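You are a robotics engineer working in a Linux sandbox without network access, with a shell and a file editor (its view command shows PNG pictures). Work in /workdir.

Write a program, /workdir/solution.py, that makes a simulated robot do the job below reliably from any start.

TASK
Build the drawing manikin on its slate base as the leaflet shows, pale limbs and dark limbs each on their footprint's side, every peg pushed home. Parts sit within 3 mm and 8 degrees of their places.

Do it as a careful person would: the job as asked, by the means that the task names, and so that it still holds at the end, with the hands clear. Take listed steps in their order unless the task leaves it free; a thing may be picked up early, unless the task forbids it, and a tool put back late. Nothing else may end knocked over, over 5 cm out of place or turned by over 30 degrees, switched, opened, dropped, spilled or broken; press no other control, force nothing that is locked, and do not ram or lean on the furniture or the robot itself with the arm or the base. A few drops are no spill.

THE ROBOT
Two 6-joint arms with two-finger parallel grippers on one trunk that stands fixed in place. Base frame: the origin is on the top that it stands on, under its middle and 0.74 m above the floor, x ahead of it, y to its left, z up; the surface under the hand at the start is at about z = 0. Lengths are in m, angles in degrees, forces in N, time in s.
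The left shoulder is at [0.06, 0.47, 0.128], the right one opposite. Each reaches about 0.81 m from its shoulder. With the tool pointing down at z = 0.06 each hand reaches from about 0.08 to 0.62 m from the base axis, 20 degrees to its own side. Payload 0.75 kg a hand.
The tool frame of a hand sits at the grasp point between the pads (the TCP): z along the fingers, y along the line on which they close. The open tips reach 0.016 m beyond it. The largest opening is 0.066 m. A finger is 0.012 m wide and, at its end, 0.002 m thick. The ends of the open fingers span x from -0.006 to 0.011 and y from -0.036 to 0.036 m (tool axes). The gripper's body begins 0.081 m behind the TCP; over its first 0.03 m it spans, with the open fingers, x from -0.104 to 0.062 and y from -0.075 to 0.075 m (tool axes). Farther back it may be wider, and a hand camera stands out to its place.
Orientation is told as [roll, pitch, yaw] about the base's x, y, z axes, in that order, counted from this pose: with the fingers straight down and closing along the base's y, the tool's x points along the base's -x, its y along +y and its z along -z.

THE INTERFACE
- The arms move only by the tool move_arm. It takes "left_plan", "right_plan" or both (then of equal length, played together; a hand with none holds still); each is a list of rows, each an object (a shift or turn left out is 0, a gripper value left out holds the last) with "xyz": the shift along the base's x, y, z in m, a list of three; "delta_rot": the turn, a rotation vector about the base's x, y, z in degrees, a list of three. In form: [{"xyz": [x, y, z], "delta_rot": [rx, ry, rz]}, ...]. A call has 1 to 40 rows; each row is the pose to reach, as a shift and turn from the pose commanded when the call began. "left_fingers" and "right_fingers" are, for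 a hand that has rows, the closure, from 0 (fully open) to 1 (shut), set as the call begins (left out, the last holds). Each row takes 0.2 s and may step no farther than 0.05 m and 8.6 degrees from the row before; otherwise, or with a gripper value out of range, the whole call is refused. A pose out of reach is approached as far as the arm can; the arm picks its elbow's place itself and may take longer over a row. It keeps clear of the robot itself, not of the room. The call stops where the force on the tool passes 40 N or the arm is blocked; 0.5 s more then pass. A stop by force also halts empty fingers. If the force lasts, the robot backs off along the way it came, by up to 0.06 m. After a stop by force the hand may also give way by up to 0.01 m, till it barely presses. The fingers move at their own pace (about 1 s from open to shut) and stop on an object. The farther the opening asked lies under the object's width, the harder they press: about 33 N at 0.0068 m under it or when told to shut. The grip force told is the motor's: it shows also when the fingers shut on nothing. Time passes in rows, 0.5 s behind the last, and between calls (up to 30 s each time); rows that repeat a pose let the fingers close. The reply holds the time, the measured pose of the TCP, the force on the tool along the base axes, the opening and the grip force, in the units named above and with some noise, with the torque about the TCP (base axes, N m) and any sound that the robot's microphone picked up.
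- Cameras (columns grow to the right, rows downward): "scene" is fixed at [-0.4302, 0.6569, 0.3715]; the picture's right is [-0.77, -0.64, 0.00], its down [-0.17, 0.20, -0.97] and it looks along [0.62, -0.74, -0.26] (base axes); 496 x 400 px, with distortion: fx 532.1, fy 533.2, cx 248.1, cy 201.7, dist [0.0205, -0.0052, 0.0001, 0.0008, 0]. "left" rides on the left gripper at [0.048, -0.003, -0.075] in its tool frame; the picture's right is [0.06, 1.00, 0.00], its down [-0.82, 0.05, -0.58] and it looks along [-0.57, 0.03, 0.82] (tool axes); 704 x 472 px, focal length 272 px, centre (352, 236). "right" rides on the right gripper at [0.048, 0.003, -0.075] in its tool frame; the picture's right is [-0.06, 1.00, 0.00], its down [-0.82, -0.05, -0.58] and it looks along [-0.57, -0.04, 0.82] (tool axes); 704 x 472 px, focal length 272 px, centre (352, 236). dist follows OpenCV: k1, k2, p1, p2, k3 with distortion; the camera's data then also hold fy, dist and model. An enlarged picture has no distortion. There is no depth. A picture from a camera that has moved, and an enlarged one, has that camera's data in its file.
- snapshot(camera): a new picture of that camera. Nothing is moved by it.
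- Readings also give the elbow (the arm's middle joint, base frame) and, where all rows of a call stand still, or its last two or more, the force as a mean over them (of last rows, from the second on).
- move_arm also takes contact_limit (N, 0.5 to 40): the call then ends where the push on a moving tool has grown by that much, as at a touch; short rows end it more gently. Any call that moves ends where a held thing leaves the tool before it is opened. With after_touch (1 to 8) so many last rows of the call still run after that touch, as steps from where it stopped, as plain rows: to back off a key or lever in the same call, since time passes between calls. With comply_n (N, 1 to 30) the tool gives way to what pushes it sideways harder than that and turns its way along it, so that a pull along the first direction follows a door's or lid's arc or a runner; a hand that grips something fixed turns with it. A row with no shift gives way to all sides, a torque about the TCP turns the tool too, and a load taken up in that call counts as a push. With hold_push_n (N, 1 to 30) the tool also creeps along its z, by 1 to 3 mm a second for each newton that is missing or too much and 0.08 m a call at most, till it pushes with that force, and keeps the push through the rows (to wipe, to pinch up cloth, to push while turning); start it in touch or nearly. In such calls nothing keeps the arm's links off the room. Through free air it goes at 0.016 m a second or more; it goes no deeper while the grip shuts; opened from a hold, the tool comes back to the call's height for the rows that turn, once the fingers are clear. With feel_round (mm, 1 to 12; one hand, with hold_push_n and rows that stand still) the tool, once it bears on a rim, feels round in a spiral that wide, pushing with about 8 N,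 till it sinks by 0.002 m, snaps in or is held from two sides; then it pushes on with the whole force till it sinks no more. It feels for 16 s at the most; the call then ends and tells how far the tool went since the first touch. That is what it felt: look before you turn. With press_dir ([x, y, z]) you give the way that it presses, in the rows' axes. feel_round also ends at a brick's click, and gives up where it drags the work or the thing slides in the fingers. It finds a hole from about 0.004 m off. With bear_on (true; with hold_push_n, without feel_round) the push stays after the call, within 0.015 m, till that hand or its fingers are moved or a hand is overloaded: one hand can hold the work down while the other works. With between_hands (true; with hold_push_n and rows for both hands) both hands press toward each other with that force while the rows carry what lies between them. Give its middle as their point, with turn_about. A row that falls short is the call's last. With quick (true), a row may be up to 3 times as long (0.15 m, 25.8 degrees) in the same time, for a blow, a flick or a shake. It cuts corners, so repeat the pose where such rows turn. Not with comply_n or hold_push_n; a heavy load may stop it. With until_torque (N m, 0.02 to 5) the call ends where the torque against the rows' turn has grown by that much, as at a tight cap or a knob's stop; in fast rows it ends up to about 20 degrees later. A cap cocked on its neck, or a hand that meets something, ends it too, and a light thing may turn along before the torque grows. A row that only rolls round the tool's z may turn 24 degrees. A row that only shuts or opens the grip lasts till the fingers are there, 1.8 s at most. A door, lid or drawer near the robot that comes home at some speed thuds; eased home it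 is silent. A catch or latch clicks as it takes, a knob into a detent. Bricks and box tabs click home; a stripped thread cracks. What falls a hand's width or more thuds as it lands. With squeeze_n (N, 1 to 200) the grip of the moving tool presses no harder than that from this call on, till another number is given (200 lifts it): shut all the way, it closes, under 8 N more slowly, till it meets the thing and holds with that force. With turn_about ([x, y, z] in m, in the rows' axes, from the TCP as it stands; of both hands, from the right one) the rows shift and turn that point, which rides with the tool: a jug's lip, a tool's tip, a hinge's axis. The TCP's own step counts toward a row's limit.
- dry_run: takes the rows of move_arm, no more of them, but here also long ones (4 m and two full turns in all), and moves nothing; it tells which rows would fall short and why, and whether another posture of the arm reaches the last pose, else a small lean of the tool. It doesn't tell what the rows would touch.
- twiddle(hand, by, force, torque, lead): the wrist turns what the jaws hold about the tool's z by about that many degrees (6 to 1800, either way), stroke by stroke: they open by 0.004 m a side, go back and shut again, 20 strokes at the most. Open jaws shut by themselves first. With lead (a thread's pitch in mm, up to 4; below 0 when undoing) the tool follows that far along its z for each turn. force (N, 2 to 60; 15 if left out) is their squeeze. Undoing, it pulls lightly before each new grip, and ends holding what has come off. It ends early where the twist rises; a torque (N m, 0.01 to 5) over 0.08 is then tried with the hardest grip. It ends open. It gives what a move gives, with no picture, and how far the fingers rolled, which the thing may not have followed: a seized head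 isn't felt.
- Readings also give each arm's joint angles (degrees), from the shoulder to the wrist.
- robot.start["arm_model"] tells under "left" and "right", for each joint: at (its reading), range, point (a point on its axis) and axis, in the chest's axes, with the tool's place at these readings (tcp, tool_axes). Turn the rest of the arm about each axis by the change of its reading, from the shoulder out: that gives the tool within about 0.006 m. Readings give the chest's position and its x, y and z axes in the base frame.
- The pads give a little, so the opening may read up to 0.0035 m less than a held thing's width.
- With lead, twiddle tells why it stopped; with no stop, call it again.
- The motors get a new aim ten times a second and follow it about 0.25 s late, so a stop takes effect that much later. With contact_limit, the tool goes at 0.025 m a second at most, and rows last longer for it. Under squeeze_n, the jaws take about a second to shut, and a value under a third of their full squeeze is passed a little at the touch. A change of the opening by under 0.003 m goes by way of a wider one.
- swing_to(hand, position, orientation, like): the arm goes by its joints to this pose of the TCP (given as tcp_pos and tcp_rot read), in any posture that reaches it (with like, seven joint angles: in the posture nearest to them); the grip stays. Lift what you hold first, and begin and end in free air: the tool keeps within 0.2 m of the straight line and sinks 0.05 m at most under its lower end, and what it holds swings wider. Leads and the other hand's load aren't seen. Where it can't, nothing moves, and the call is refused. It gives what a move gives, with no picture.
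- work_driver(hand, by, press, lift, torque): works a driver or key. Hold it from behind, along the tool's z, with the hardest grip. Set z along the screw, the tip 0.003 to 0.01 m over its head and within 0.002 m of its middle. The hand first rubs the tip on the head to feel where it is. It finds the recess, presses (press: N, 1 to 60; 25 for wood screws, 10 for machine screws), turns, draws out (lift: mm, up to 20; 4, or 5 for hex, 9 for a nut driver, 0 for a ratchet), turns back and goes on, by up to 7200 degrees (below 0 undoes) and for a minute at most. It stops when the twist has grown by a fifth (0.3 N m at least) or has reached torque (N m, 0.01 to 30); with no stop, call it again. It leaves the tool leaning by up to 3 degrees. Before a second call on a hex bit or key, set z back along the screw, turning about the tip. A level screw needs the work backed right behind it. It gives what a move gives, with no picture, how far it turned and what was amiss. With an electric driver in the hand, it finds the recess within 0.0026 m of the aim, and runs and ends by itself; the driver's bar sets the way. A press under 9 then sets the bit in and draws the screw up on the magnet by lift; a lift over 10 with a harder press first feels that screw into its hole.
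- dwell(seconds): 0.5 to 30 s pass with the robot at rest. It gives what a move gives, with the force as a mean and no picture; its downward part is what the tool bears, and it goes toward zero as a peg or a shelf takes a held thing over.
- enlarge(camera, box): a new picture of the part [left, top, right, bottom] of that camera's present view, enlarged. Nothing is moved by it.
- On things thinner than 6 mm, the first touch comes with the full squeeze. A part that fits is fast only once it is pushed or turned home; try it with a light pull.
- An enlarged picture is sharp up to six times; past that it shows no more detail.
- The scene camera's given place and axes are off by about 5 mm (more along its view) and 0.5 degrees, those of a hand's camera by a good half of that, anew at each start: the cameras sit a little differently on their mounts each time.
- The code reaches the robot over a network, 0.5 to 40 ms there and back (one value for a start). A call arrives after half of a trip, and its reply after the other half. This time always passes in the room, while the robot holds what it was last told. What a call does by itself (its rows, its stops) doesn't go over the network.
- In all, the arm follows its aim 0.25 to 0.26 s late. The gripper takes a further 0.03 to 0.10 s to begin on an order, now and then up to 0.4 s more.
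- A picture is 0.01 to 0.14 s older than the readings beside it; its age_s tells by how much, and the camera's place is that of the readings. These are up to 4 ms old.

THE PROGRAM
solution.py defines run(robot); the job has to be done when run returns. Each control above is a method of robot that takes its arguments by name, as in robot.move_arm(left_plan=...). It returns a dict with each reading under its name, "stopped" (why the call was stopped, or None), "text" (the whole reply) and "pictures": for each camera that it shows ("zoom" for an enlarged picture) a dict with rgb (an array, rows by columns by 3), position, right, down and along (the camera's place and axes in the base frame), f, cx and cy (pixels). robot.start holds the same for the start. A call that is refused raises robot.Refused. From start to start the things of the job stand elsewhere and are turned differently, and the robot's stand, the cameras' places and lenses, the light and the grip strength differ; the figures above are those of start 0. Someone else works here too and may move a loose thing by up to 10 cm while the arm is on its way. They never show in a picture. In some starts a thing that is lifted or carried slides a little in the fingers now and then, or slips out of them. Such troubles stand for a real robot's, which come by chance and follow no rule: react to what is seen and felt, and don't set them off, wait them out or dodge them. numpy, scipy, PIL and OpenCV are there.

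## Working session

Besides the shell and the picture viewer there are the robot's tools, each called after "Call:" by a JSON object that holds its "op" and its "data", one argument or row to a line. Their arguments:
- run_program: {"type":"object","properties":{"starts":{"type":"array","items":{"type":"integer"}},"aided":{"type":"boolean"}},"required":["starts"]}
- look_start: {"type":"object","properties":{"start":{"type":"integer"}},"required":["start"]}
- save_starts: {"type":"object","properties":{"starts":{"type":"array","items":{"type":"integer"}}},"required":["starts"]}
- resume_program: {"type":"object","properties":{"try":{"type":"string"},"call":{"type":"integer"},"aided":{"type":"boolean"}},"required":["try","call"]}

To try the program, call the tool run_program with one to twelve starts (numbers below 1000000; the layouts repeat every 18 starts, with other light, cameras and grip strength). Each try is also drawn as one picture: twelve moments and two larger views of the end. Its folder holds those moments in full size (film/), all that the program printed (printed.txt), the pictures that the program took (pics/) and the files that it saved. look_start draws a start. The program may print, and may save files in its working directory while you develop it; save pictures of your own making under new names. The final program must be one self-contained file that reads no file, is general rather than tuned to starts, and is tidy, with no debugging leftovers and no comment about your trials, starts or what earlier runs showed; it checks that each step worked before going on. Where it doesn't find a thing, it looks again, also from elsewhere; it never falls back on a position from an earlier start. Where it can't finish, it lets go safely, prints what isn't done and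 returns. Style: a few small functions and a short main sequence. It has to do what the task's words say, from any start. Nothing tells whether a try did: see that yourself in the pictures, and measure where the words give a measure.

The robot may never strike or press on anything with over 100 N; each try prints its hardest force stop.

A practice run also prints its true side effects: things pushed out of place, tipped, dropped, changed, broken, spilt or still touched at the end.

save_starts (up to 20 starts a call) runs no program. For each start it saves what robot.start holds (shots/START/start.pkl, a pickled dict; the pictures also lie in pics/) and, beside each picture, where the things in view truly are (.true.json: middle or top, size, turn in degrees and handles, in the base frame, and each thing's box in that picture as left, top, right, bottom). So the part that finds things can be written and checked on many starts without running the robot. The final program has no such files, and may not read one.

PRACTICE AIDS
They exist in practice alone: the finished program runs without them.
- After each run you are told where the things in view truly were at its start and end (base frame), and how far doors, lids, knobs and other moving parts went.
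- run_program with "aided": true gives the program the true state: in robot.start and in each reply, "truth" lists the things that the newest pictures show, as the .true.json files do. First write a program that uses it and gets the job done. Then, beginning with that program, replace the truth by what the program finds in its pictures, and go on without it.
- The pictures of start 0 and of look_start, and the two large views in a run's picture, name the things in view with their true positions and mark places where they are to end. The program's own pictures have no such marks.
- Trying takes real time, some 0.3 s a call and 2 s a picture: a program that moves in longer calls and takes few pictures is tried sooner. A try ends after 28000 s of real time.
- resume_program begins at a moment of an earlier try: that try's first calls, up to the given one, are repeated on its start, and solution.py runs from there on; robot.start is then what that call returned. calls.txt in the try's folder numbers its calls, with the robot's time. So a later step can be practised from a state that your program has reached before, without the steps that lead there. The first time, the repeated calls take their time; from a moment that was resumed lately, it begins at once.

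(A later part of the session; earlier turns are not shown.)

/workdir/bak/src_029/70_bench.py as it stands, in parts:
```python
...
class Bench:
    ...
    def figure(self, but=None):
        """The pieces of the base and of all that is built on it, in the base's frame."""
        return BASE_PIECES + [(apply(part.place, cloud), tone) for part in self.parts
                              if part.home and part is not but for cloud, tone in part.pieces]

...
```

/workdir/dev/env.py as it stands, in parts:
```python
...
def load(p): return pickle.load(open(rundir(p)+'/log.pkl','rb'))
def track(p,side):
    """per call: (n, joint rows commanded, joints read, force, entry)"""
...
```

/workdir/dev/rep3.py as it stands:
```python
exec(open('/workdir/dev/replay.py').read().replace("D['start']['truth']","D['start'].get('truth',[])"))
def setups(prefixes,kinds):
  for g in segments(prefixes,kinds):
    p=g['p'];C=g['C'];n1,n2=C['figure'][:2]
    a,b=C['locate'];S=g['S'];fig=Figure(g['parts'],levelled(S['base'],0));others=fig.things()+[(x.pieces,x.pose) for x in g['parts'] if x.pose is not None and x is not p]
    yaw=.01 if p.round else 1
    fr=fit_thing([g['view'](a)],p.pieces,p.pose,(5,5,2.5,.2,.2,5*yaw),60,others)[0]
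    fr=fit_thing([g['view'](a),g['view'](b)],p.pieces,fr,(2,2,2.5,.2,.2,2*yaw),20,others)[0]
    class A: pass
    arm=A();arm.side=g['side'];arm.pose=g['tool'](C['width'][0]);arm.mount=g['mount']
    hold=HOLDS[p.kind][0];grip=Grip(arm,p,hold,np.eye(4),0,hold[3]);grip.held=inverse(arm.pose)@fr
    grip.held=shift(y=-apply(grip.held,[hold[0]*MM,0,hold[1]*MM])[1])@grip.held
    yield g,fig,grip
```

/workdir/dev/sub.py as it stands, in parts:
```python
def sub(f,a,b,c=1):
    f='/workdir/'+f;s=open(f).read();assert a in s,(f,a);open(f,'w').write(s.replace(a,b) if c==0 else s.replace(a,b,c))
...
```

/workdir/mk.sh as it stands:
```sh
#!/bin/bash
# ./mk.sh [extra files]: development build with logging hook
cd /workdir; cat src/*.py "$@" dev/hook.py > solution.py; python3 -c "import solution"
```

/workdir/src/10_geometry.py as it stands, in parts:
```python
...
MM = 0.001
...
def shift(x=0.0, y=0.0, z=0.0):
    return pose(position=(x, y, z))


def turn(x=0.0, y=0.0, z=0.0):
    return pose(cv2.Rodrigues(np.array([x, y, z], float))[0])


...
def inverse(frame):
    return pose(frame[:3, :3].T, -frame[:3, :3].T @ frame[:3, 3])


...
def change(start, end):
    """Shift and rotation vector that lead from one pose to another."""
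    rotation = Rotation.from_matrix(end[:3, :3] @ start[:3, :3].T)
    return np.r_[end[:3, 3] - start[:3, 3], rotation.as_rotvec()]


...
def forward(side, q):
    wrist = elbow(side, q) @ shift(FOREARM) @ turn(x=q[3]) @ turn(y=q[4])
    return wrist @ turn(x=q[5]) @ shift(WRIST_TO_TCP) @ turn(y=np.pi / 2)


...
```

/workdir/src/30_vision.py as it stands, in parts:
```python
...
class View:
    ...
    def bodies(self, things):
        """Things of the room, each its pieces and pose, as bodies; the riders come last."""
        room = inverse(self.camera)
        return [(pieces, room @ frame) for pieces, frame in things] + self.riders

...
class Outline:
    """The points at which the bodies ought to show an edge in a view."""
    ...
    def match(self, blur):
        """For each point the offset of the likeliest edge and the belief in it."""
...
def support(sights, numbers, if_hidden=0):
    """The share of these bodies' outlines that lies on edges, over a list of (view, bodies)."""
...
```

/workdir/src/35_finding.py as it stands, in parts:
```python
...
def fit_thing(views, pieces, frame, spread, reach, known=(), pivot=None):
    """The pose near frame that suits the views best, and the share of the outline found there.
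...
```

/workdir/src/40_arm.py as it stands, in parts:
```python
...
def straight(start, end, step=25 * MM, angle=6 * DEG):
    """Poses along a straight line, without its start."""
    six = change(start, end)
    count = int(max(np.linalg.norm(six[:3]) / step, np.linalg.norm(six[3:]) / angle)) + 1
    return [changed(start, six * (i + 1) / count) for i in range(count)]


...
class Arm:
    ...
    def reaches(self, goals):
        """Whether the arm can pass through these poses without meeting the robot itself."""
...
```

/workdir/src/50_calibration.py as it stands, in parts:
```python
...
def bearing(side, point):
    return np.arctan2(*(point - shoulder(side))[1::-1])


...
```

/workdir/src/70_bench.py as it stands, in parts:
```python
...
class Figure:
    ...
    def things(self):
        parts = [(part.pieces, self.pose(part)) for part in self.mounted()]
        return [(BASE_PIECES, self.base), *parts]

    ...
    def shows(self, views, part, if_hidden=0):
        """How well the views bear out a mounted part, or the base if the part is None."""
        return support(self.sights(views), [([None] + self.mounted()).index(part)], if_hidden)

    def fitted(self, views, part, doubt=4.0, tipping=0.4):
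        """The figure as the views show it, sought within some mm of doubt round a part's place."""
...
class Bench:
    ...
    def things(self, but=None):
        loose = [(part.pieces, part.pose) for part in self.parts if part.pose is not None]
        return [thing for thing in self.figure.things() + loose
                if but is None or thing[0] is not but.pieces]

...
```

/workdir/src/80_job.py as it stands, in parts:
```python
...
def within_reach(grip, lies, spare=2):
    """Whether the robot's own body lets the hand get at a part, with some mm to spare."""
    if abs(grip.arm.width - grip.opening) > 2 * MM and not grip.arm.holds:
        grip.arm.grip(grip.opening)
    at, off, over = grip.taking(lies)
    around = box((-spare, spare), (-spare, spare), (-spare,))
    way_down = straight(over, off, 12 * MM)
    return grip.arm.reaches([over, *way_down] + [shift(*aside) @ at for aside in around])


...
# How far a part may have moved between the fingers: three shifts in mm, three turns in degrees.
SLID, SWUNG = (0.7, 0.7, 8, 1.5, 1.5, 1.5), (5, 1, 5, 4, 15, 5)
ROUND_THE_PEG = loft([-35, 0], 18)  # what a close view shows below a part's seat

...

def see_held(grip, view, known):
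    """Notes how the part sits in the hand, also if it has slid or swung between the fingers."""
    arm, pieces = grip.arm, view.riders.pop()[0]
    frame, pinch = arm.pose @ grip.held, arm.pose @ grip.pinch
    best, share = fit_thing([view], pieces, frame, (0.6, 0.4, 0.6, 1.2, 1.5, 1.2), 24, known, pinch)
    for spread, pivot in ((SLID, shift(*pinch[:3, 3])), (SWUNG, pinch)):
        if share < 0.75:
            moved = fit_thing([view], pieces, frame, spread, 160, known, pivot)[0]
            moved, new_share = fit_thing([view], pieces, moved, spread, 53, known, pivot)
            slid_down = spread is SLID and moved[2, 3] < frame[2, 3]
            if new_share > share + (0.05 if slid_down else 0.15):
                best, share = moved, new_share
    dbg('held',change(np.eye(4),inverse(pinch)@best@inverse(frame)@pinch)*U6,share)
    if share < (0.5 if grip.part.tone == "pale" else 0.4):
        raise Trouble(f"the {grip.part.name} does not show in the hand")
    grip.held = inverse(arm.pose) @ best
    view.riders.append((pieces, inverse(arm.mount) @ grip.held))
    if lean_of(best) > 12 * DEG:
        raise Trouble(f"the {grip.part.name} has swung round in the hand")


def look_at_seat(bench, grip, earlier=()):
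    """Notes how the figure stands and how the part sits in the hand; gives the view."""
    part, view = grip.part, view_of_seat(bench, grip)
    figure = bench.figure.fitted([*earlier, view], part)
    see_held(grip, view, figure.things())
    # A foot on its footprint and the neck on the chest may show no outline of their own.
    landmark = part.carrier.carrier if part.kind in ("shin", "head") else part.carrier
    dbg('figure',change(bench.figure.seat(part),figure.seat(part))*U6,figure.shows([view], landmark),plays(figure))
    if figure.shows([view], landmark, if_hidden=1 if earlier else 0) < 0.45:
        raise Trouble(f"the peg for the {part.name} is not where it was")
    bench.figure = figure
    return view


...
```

```bash
cd /workdir && cat dev/replay.py; cat dev/env.py; cat dev/sub.py
```

```text
"""offline replay of the estimators on logged pictures"""
exec(open('/workdir/dev/env.py').read())
import collections
def dbg(*a): pass
def nm(p): return ('%s manikin %s'%(p.tone,p.kind)) if p.place[0,3] else 'manikin '+p.kind
def mid(p): V=np.vstack([c for c,_ in p.pieces]);return (V.min(0)+V.max(0))/2
def tp(t,p): T=turn(z=t['yaw']*DEG);T[:3,3]=np.array(t['centre'])-T[:3,:3]@mid(p);return T
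def segments(prefixes,kinds):
    for r in sorted(g for a in prefixes.split(',') for g in glob.glob('/workdir/runs/'+a+'*')):
        P,_,D=pictures(r);TT=[];T={t['name']:t for t in D['start']['truth']};ST=state(r);done=set()
        for l in D['log']: T=dict(T,**{t['name']:t for t in l.get('reply',{}).get('truth',[])});TT.append(T)
        for s in open(r+'/dbg.txt').read().split('=====')[1:]:
            name,k=s.split('\n')[0].strip().rsplit(' ',1);S=ST[int(k)];S.update(S.get('bench',{}));parts=kit();p=[x for x in parts if x.name==name][0]
            if p.kind not in kinds or name in done: continue
            C=collections.defaultdict(list)
            for l in s.split('\n')[1:]:
                if not l.startswith('[') or len(l.split())<2: continue
                C[l.split()[1]].append(int(l[1:l.index(']')]))
                if '] grip' in l: side=l.split()[2]
            if len(C['figure'])<2 or len(C['locate'])!=2 or C['seen']: continue
            done.add(name)
            for x,d in zip(parts,S['parts']): x.pose=d['pose'];x.mounted=parts.index(x)<parts.index(p)
            for x in parts:
                if x.mounted: x.pose=None
            a=S['arms'][list(SIDES).index(side)]
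            yield dict(r=r,P=P,S=S,C=C,parts=parts,p=p,side=side,TT=TT,text=s,view=lambda n:cal_view(P[n],S),mount=a['mount'],
                tool=lambda n:forward(side,joints_for(side,read_pose(D['log'][n-1]['reply'],side))+a['offset']))
def error(g,seat,held):
    p=g['p'];E=[]
    for n in g['C']['down']:
        m=change(seat,g['tool'](n)@held)[:3]*1e3;T=g['TT'][n-1]
        if m[2]-p.peg_length*1e3<1 or nm(p) not in T or nm(p.carrier) not in T: break
        e=change(tp(T[nm(p.carrier)],p.carrier)@inverse(p.carrier.place)@p.place,tp(T[nm(p)],p))[:3]*1e3-m
        E.append(apply(turn(z=-T['manikin base']['yaw']*DEG),e)*[-SIDES[g['side']],1,1])
    return np.mean(E,0) if E else np.full(3,np.nan)
import glob,pickle,sys,os,json
exec(''.join(open(f).read() for f in sorted(glob.glob('/workdir/src/*.py'))))
np.set_printoptions(precision=2,suppress=True,linewidth=200)
U6=np.r_[[1000]*3,[1/DEG]*3]
def rundir(p): return p if os.path.isdir(p) else sorted(glob.glob("/workdir/runs/"+p+"*"))[0]
def load(p): return pickle.load(open(rundir(p)+'/log.pkl','rb'))
def track(p,side):
    """per call: (n, joint rows commanded, joints read, force, entry)"""
    D=load(p);cmd=read_pose(D['start'],side);out=[]
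    for n,l in enumerate(D['log']):
        if 'reply' not in l: continue
        k=l['kw']
        if l['name']=='swing_to' and k['hand']==side: rows=[read_pose({side+'_tcp_pos':k['position'],side+'_tcp_rot':k['orientation']},side)]
        elif l['name']=='move_arm' and side+'_plan' in k: rows=[changed(cmd,np.r_[r['xyz'],np.radians(r['delta_rot'])]) for r in k[side+'_plan']]
        else: continue
        r=l['reply'];out.append((n+1,np.array([joints_for(side,c) for c in [cmd]+rows]),joints_for(side,read_pose(r,side)),np.array(r.get(side+'_mean force',r[side+'_contact_force'])),l));cmd=rows[-1]
    return out
def pictures(p):
    """call number -> picture dict (with rgb, camera, last reading), and the merged truth"""
    run=rundir(p);D=load(p);files=[f for f in sorted(glob.glob(run+'/pics/*.png'),key=lambda f:int(os.path.basename(f).split('_')[0])) if not os.path.basename(f).startswith('000')]
    out={};last=D['start'];truth={t['name']:t for t in last.get('truth',[])};k=0
    for n,l in enumerate(D['log']):
        r=l.get('reply')
        if not r: continue
        if 'left_tcp_pos' in r: last=r
        truth.update({t['name']:t for t in r.get('truth',[])})
        if r['pics']: out[n+1]=dict(list(r['pics'].values())[0],file=files[k],cam=l['kw'].get('camera'),last=last,truth=dict(truth));k+=1
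    return out,truth,D
def view_of(c):
    v=View(dict(c,rgb=cv2.imread(c['file'])[:,:,::-1]))
    if c['cam'] in SIDES: v.joints=joints_for(c['cam'],read_pose(c['last'],c['cam']));v.width=c['last'][c['cam']+'_width']
    return v
def show(ims,cols,sc=1):
    ims=[cv2.resize(np.clip(i,0,255).astype('u1'),None,fx=sc,fy=sc,interpolation=cv2.INTER_AREA) for i in ims];ims=[i if i.ndim==3 else np.dstack([i]*3) for i in ims]
    while len(ims)%cols: ims.append(ims[0]*0)
    cv2.imwrite('/tmp/a.png',np.vstack([np.hstack(ims[i:i+cols]) for i in range(0,len(ims),cols)])[:,:,::-1])
def overlay(view,bodies,r=1):
    im=np.clip(view.image,0,255).astype('u1').copy();o=Outline(view,bodies);b=o.match(1.2)[1]
    for p,w in zip(view.pixels(o.points),b): cv2.circle(im,(int(round(p[0])),int(round(p[1]))),r,(0,255,0) if w>0.35 else (255,0,0),-1)
    return im
def truepose(t,pieces):
    V=np.vstack([c for c,_ in pieces]);mid=(V.min(0)+V.max(0))/2;T=turn(z=t['yaw']*DEG);T[:3,3]=np.array(t['centre'])-T[:3,:3]@mid;T[2,3]=t['foot_top_z'][0];return T
if os.path.exists('/tmp/a.png'): os.remove('/tmp/a.png')
def state(p):
    S=pickle.load(open(rundir(p)+'/states.pkl','rb'));return {k:pickle.loads(v) for k,v in S.items()}
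def cal_view(c,S):
    """calibrated view of a logged picture; .tool = tool pose"""
    side=c['cam'];a=S['arms'][list(SIDES).index(side)];v=view_of(c);st=S['start']
    told=inverse(forward(side,joints_for(side,read_pose(st,side))))@camera_pose(st['pictures'][side])
    v.tool=forward(side,v.joints+a['offset']);v.camera=v.tool@a['mount'];v.white=a['white'];v.riders=[(finger_pieces(v.width),inverse(a['mount']))];return v
PARTS={p.name:p for p in kit()}
def sub(f,a,b,c=1):
    f='/workdir/'+f;s=open(f).read();assert a in s,(f,a);open(f,'w').write(s.replace(a,b) if c==0 else s.replace(a,b,c))
def between(f,a,b,new):
    f='/workdir/'+f;s=open(f).read();i=s.index(a);j=s.index(b,i) if b else len(s);open(f,'w').write(s[:i]+new+s[j:])
```

```bash
cd /workdir && export OMP_NUM_THREADS=1 && cat > /tmp/t.py <<'E'
exec(open('/workdir/dev/rep3.py').read())
for g,fig,grip in setups(sys.argv[1],sys.argv[2].split(',')):
    p=g['p'];arm=grip.arm;v1,v2=[g['view'](n) for n in g['C']['figure'][:2]]
    try:
        arm.pose=v1.tool;v1.riders.append((p.pieces,inverse(arm.mount)@grip.held));f1=fig.fitted([v1],p);see_held(grip,v1,f1.things());h1=grip.held
    except Trouble as e: print(g['r'][-3:],p.name,e);continue
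    arm.pose=v2.tool;v2.riders.append((p.pieces,inverse(arm.mount)@grip.held));f2=f1.fitted([v1,v2],p)
    T=[]
    for v,f in ((v1,f1),(v2,f2)):
        b=v.bodies(f.things());o=Outline(v,b);w=o.weight*(o.body==len(b)-1);T+=[w@o.match(1.2)[1],w.sum()]
    try: see_held(grip,v2,f2.things());e=''
    except Trouble: e='TROUBLE'
    print(g['r'][-3:],p.name,np.round(T,1),np.round(change(h1,grip.held)[:3]*1e3,1),e,flush=True)
E
(timeout 550 python3 /tmp/t.py 044 hand > /tmp/o1.txt 2>&1 &) ; timeout 550 python3 /tmp/t.py 043 hand > /tmp/o2.txt 2>&1; sleep 5; cat /tmp/o1.txt /tmp/o2.txt
```

```text
Traceback (most recent call last):
  File "/tmp/t.py", line 2, in <module>
    for g,fig,grip in setups(sys.argv[1],sys.argv[2].split(',')):
                      ~~~~~~^^^^^^^^^^^^^^^^^^^^^^^^^^^^^^^^^^^^
  File "<string>", line 11, in setups
  File "<string>", line 1167, in __init__
TypeError: bad operand type for unary -: 'list'
Traceback (most recent call last):
  File "/tmp/t.py", line 2, in <module>
    for g,fig,grip in setups(sys.argv[1],sys.argv[2].split(',')):
                      ~~~~~~^^^^^^^^^^^^^^^^^^^^^^^^^^^^^^^^^^^^
  File "<string>", line 11, in setups
  File "<string>", line 1167, in __init__
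TypeError: bad operand type for unary -: 'list'
```

```bash
cd /workdir && export OMP_NUM_THREADS=1 && sed -i 's/hold\[3\]/hold.bite/; s/hold\[0\]\*MM,0,hold\[1\]\*MM/hold.x*MM,0,hold.z*MM/' dev/rep3.py
(timeout 550 python3 /tmp/t.py 044 hand > /tmp/o1.txt 2>&1 &) ; timeout 550 python3 /tmp/t.py 043 hand > /tmp/o2.txt 2>&1; sleep 5; cat /tmp/o1.txt /tmp/o2.txt
```

```text
133 pale hand [30.5 40.  23.1 27.6] [-0. -0. -0.] 
133 dark hand [37.9 44.  40.4 48.2] [-0.   0.   0.1] 
134 pale hand [37.9 44.8 17.1 25. ] [ 0.2 -0.1 -0.2] 
134 dark hand [40.8 46.  42.5 48.6] [ 0.1  0.  -0.1] 
135 pale hand [32.6 39.2 10.8 13.4] [0.3 0.  0.1] 
135 dark hand [35.3 45.8 36.9 48.2] [-0.1  0.2  0.2] 
136 pale hand [34.7 39.6 34.8 41.6] [ 0.1 -0.  -0.1] 
136 dark hand [40.2 48.2 39.  46.8] [ 0.6 -0.2 -0.2] 
137 pale hand [42.  45.  20.  22.6] [ 0.1 -0.1 -0. ] 
137 dark hand [33.5 42.8 39.5 47. ] [ 0.1  0.1 -0.2] 
138 pale hand [41.3 44.2 21.8 24.2] [ 0.  -0.1 -0. ] 
139 pale hand [36.3 38.8 17.8 20.6] [ 0.2 -0.1 -0. ] 
140 pale hand [34.3 36.8  5.8  7. ] [0.1 0.1 0. ] 
140 dark hand [34.3 42.8 39.2 47. ] [ 0.1  0.1 -0.1] 
141 pale hand [41.3 44.  26.3 28.6] [ 0.1 -0.1 -0. ] 
142 pale hand [30.8 38.  13.4 16. ] [-0.2  0.1  0.1] 
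143 pale hand [39.9 44.2 16.4 19.2] [-0.  -0.2  0.1] 
143 dark hand [35.7 44.  39.1 46.8] [0. 0. 0.] 
144 pale hand [38.7 44.  19.5 23.6] [ 0.1 -0.1  0.1] 
144 dark hand [35.3 47.  42.6 49.2] [ 0.  -0.1  0. ] 
121 pale hand [32.3 35.6  6.7  8. ] [ 0.1 -0.   0. ] 
122 pale hand [37.8 41.  12.7 14. ] [ 0.1 -0.  -0. ] 
122 dark hand [34.4 45.8 34.5 47. ] [ 0.3  0.  -0.1] 
123 pale hand [39.5 42.  19.6 23. ] [-0.1  0.   0. ] 
124 pale hand [36. 39.  4.  5.] [0.1 0.1 0. ] 
125 pale hand [39.7 43.6  9.6 11. ] [ 1.6 -0.4  2.9] 
125 dark hand [37.5 46.  39.1 50. ] [ 0.1 -0.2 -0.1] 
126 pale hand [35.6 40.   9.2 11. ] [ 0.   0.1 -0. ] 
126 dark hand [34.2 45.  38.3 49.2] [ 0.3 -0.  -0.1] 
127 pale hand [36.2 42.2 12.2 18.2] [ 0.1 -0.1 -0. ] 
127 dark hand [38.9 45.  40.9 48.2] [ 0.2 -0.  -0.2] 
128 pale hand [34.9 45.  18.9 29.6] [ 0.1 -0.6  0.2] 
128 dark hand [39.2 47.  40.3 48.2] [-0.2 -0.   0.2] 
129 pale hand [35.3 41.8 21.5 24.4] [ 0.2  0.  -0.1] 
129 dark hand [39.1 47.  42.1 48.8] [ 0.   0.  -0.1] 
130 pale hand [40.6 43.6 21.1 23.8] [ 0.1 -0.1  0.1] 
130 dark hand [34.7 43.8 35.4 46.8] [-0.2 -0.3  0.2] 
131 pale hand [38.2 44.  22.7 25.6] [ 0.1 -0.1 -0. ] 
131 dark hand [37.5 46.  40.  49.2] [ 0.  0. -0.] 
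132 pale hand [34.5 42.8  9.8 11. ] [ 0.   0.  -0.1] 
```

```bash
cd /workdir && python3 - <<'E'
exec(open('dev/sub.py').read())
sub('src/80_job.py','def see_held(grip, view, known):','def see_held(grip, view, known, if_hidden=1):')
sub('src/80_job.py','''    best, share = fit_thing([view], pieces, frame, (0.6, 0.4, 0.6, 1.2, 1.5, 1.2), 24, known, pinch)
''','''    best = fit_thing([view], pieces, frame, STAYED, 24, known, pinch)[0]
    share = support([(view, view.bodies([(pieces, best), *known]))], [0], if_hidden)
''')
sub('src/80_job.py','''SLID, SWUNG = (0.7, 0.7, 8, 1.5, 1.5, 1.5), (5, 1, 5, 4, 15, 5)
''','''STAYED = (0.6, 0.4, 0.6, 1.2, 1.5, 1.2)
SLID = (0.7, 0.7, 8, 1.5, 1.5, 1.5)
SWUNG = (5, 1, 5, 4, 15, 5)
''')
sub('src/80_job.py','''    see_held(grip, view, figure.things())
''','''    if_hidden = 1 if earlier else 0  # what was seen before may now be covered
    see_held(grip, view, figure.things(), if_hidden)
''')
sub('src/80_job.py','figure.shows([view], landmark, if_hidden=1 if earlier else 0)','figure.shows([view], landmark, if_hidden)')
E
awk '/===== /{p=0} /===== head/{p=1} p' runs/044_start142/dbg.txt | grep -v -E "route|down|seen" | cut -c1-230 | head -50; grep -l "falls short" runs/04[0-4]*/dbg.txt
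```

```text
[353] ===== head 353
[353] costs [5.32 5.68 5.78 6.18]
[461] grip right 45.00 [  64.01    2.58  138.41   12.3    82.81 -169.06] [ 78.86 -10.07  85.37  -6.42  59.86   8.45]
[464] locate [ 0.75  0.19 -1.05 -0.12 -0.22  0.  ] 0.83 0.99 
[467] locate [-0.05 -0.9  -0.38 -0.11 -0.18 -0.  ] 0.84 0.98 
[468] NOTE move_arm {'right hand out of reach, approached as far as the arm can': "row 2 (row 2: the arm would meet the robot's body; short by 0.006 m and 0.0 degrees)"}
[468] TROUBLE the right hand falls short
[477] check [-0.09 -0.6   0.06  0.19  0.08  0.28] 0.77 0.84  pp(-0.0,0.2,0.1,0.3) pn(0.1,-0.1,0.0,-0.0)
[477] ===== head 477
[477] costs [5.71 6.24 6.48 6.8 ]
[600] grip right 45.00 [  64.17    2.73  138.48   12.02   82.49 -168.59] [ 78.87 -10.04  85.29  -6.37  59.95   8.47]
[603] locate [-0.16  0.51 -0.01  0.04 -0.02 -0.  ] 0.84 0.99 
[606] locate [-0.05 -0.59 -0.17  0.   -0.03 -0.  ] 0.84 0.98 
[607] NOTE move_arm {'right hand out of reach, approached as far as the arm can': "row 4 (row 4: the arm would meet the robot's body; short by 0.006 m and 0.0 degrees)"}
[607] TROUBLE the right hand falls short
[616] check [-0.02 -0.66  0.05  0.2   0.12  0.37] 0.71 0.85  pp(-0.0,0.3,0.1,0.4) pn(0.1,-0.1,0.0,0.0)
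[616] ===== head 616
[616] costs [5.79 6.26 6.52 6.78]
[687] costs [1.82 1.83 1.86 1.86]
[690] grip right 14.00 [ 85.48 -20.38 150.2   -0.94  64.29  -0.54] [ 75.25  37.87  11.23   3.3  144.37  11.32]
[693] locate [ 0.4  -0.79  0.12  0.07 -0.01 -0.  ] 0.91 0.99 
[695] NOTE move_arm {'right hand out of reach, approached as far as the arm can': "row 5 (row 5: the arm would meet the robot's body; short by 0.009 m and 0.0 degrees)"}
[695] TROUBLE the right hand falls short
[704] check [-0.03 -0.68  0.05  0.2   0.12  0.31] 0.73 0.84  pp(-0.0,0.3,0.1,0.3) pn(0.1,-0.1,0.0,0.0)
[704] ===== head 704
[704] costs [6.05 6.59 6.84 7.14]
[787] costs [1.79 1.79 1.82 1.85]
[790] grip right 30.00 [ 80.99  -6.26 142.63   1.75  73.55   3.6 ] [ 72.43  42.    11.23  18.15 154.26  30.55]
[793] locate [-0.5  -0.12  0.26 -0.09  0.02 -0.  ] 0.90 0.99 
[796] locate [ 0.06 -0.27  0.75 -0.04  0.02  0.  ] 0.92 0.99 
[798] grasp err [ 0.56  0.87 -0.29  0.2  -0.06 -0.01]
[799] width 29.80 32.00
[800] put right 0.00 [ 48.69   3.16 131.     1.08  75.71   1.56] [ 178.33 -329.39    9.  ]
[827] examined head 0.89 0.12 
[827] costs [1.76 1.78 1.82 1.84]
[830] grip right 25.00 [ 77.13 -20.26 152.57 -31.32  54.4  114.92] [77.41  5.28 60.11 -2.76 89.36  5.41]
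[832] locate [-1.92 -1.62 -1.11  0.04 -0.03  0.  ] 0.86 0.99 
[835] locate [ 0.73 -0.24  0.3   0.08  0.06  0.  ] 0.80 0.99 
[836] grasp err [0.06 0.58 0.55 0.33 0.2  0.07]
[837] width 29.80 32.00
[841] held [-0.37  0.01  0.27  0.12 -0.96 -0.03] 0.82
[841] figure [-5.25 -1.13  1.22  0.02 -0.27  0.34] 0.83 pp(0.0,0.2,-0.1,0.2)
[843] held [-0.13  0.01  0.19  0.08  0.08  0.04] 0.85
[843] figure [ 0.11 -0.21 -0.84 -0.1   0.12  0.07] 0.88 pp(-0.0,0.0,-0.1,0.2)
[858] NOTE move_arm {'heard': 'snap'}
[867] check [ 0.08 -0.67 -0.45  0.28  0.05  0.21] 0.68 0.85  pp(-0.0,0.2,0.1,0.2) ph(-0.4,0.1,-0.1,0.0)
runs/041_start88/dbg.txt
runs/042_start102/dbg.txt
runs/042_start106/dbg.txt
runs/043_start126/dbg.txt
runs/044_start138/dbg.txt
runs/044_start142/dbg.txt
```

```bash
cd /workdir && for r in runs/04[0-4]*; do n=$(grep -c TROUBLE $r/dbg.txt); [ $n -gt 0 ] && echo "${r#runs/}: $(grep TROUBLE $r/dbg.txt | sed 's/.*TROUBLE //' | cut -c1-45 | sort | uniq -c | tr -s ' ' | tr '\n' ';')"; done; grep -l "Not in place" runs/04*/printed.txt
```

```text
041_start75:  1 the dark foot is not where it was;
041_start79:  1 the base is not in sight;
041_start81:  1 the dark foot is not where it was;
041_start84:  1 the head has come off; 7 the head is nowhere to be seen;
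041_start85:  1 stopped in row 12 (right hand): the held thin; 1 stopped in row 6 (right hand): the arm was bl;
041_start88:  1 the head has come off; 6 the head is nowhere to be seen; 1 the peg for the pale shin is not where it was; 1 the right hand falls short;
042_start102:  1 the right hand falls short;
042_start106:  1 the dark foot is not where it was; 1 the right hand falls short;
042_start120:  1 the pale foot is not where it was;
042_start74:  8 the peg for the head is not where it was;
042_start76:  1 the dark upper arm does not show in the hand;
042_start78:  1 the dark foot is not where it was;
042_start80:  1 stopped in row 12 (right hand): the held thin;
042_start86:  1 stopped in row 12 (right hand): the held thin;
043_start121:  1 the pelvis is not where it was;
043_start123:  1 the chest is not where it was;
043_start125:  1 stopped in row 12 (left hand): the held thing; 2 stopped in row 5 (left hand): the force on th;
043_start126:  1 the right hand falls short;
043_start131:  1 the chest is not where it was; 1 the peg for the chest is not where it was;
044_start133:  1 the dark foot is not where it was;
044_start138:  2 the right hand falls short;
044_start139:  1 the chest is not where it was;
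044_start140:  1 the dark foot is not where it was; 1 the pale hand does not show in the hand; 1 the pale hand has come off;
044_start142:  1 the pale hand does not show in the hand; 3 the right hand falls short;
runs/040_start66/printed.txt
runs/041_start84/printed.txt
runs/041_start88/printed.txt
runs/042_start74/printed.txt
```

```bash
cd /workdir && cat > /tmp/u.py <<'E'
exec(open('/workdir/dev/env.py').read())
for r in ['044_start142','044_start138','043_start126','042_start102','042_start106']:
    D=load(r)
    for n,rows,q,f,l in track(r,'right'):
        if 'out of reach' in l['reply']['text']:
            k=[v for k,v in l['reply'].items() if 'out of reach' in k]
            P=forward('right',q)
            print(r,n,len(rows)-1,k[0][:12],k[0][-32:],[np.round(change(forward('right',x),P)[:3]*1e3,0).tolist() for x in rows[1:]][-5:])
print(l['reply']['text'][:0]);print([l for l in load('044_start142')['log']][467]['reply']['text'][-500:])
E
python3 /tmp/u.py
```

```text
044_start142 468 5 row 2 (row 2 hort by 0.006 m and 0.0 degrees) [[-0.0, 1.0, 3.0], [-0.0, 1.0, 7.0], [-0.0, 2.0, 11.0], [-0.0, 2.0, 15.0], [-0.0, 2.0, 15.0]]
044_start142 607 5 row 4 (row 4 hort by 0.006 m and 0.0 degrees) [[1.0, 1.0, -5.0], [1.0, 1.0, -1.0], [1.0, 1.0, 3.0], [1.0, 1.0, 7.0], [1.0, 1.0, 7.0]]
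044_start142 695 9 row 5 (row 5 hort by 0.009 m and 0.0 degrees) [[-0.0, -0.0, 9.0], [-0.0, -0.0, 20.0], [-0.0, 0.0, 32.0], [-0.0, 0.0, 44.0], [-0.0, 0.0, 44.0]]
044_start138 400 9 row 8 (row 8 hort by 0.005 m and 0.0 degrees) [[-1.0, -3.0, -29.0], [-1.0, -2.0, -17.0], [-1.0, -2.0, -6.0], [-1.0, -1.0, 6.0], [-1.0, -1.0, 6.0]]
044_start138 753 4 row 3 (row 3 hort by 0.004 m and 0.0 degrees) [[-0.0, -2.0, -6.0], [-0.0, -1.0, -1.0], [-0.0, -1.0, 3.0], [-0.0, -1.0, 3.0]]
043_start126 623 5 row 4 (row 4 hort by 0.003 m and 0.0 degrees) [[-1.0, 1.0, -11.0], [-1.0, 0.0, -6.0], [-1.0, -0.0, -1.0], [-0.0, -1.0, 4.0], [-0.0, -1.0, 4.0]]
042_start102 767 4 row 3 (row 3 hort by 0.004 m and 0.0 degrees) [[-1.0, -0.0, -6.0], [-1.0, -0.0, -2.0], [-0.0, 0.0, 3.0], [-0.0, 0.0, 3.0]]
042_start106 572 9 row 5 (row 5 hort by 0.008 m and 0.0 degrees) [[-0.0, -0.0, 7.0], [-0.0, -0.0, 18.0], [-1.0, 0.0, 30.0], [-1.0, 1.0, 41.0], [-1.0, 1.0, 41.0]]

 [0.6, 2.5, 5.0]
right_wrist_torque: [-0.31, 0.25, 0.02]
right_width: 0.041
right_grip_force: 0.0
right_joint angles: [63.0, 0.2, 0.0, 138.1, 12.2, 88.0, -166.4]
right_elbow: [0.088, -0.416, 0.428]
right hand out of reach, approached as far as the arm can: row 2 (row 2: the arm would meet the robot's body; short by 0.006 m and 0.0 degrees)
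right joints allow a turn about the tool's z of: [0.0, 0.0]
chest position: [0.0, 0.0, 0.1278]
chest axes: [[1.0, 0.0, 0.0], [0.0, 1.0, 0.0], [0.0, 0.0, 1.0]]
```

```bash
cd /workdir && grep -n -A4 "^def bearing" src/*.py; python3 - <<'E'
exec(open('dev/sub.py').read())
sub('src/80_job.py','''    way_down = straight(over, off, 12 * MM)
    return grip.arm.reaches([over, *way_down] + [shift(*aside) @ at for aside in around])
''','''    inward = shift(*-spare * MM * turn(z=bearing(grip.arm.side, at[:3, 3]))[:3, 0])
    way_down = [inward @ tool for tool in straight(over, off, 12 * MM) + straight(off, at, 6 * MM)]
    return grip.arm.reaches([over, *way_down] + [shift(*aside) @ at for aside in around])
''')
E
./mk.sh
```

```text
src/50_calibration.py:8:def bearing(side, point):
src/50_calibration.py-9-    return np.arctan2(*(point - shoulder(side))[1::-1])
src/50_calibration.py-10-
src/50_calibration.py-11-
src/50_calibration.py-12-def vantage(side, point, swerve=0.0, tilt=0.0, away=0.3):
```

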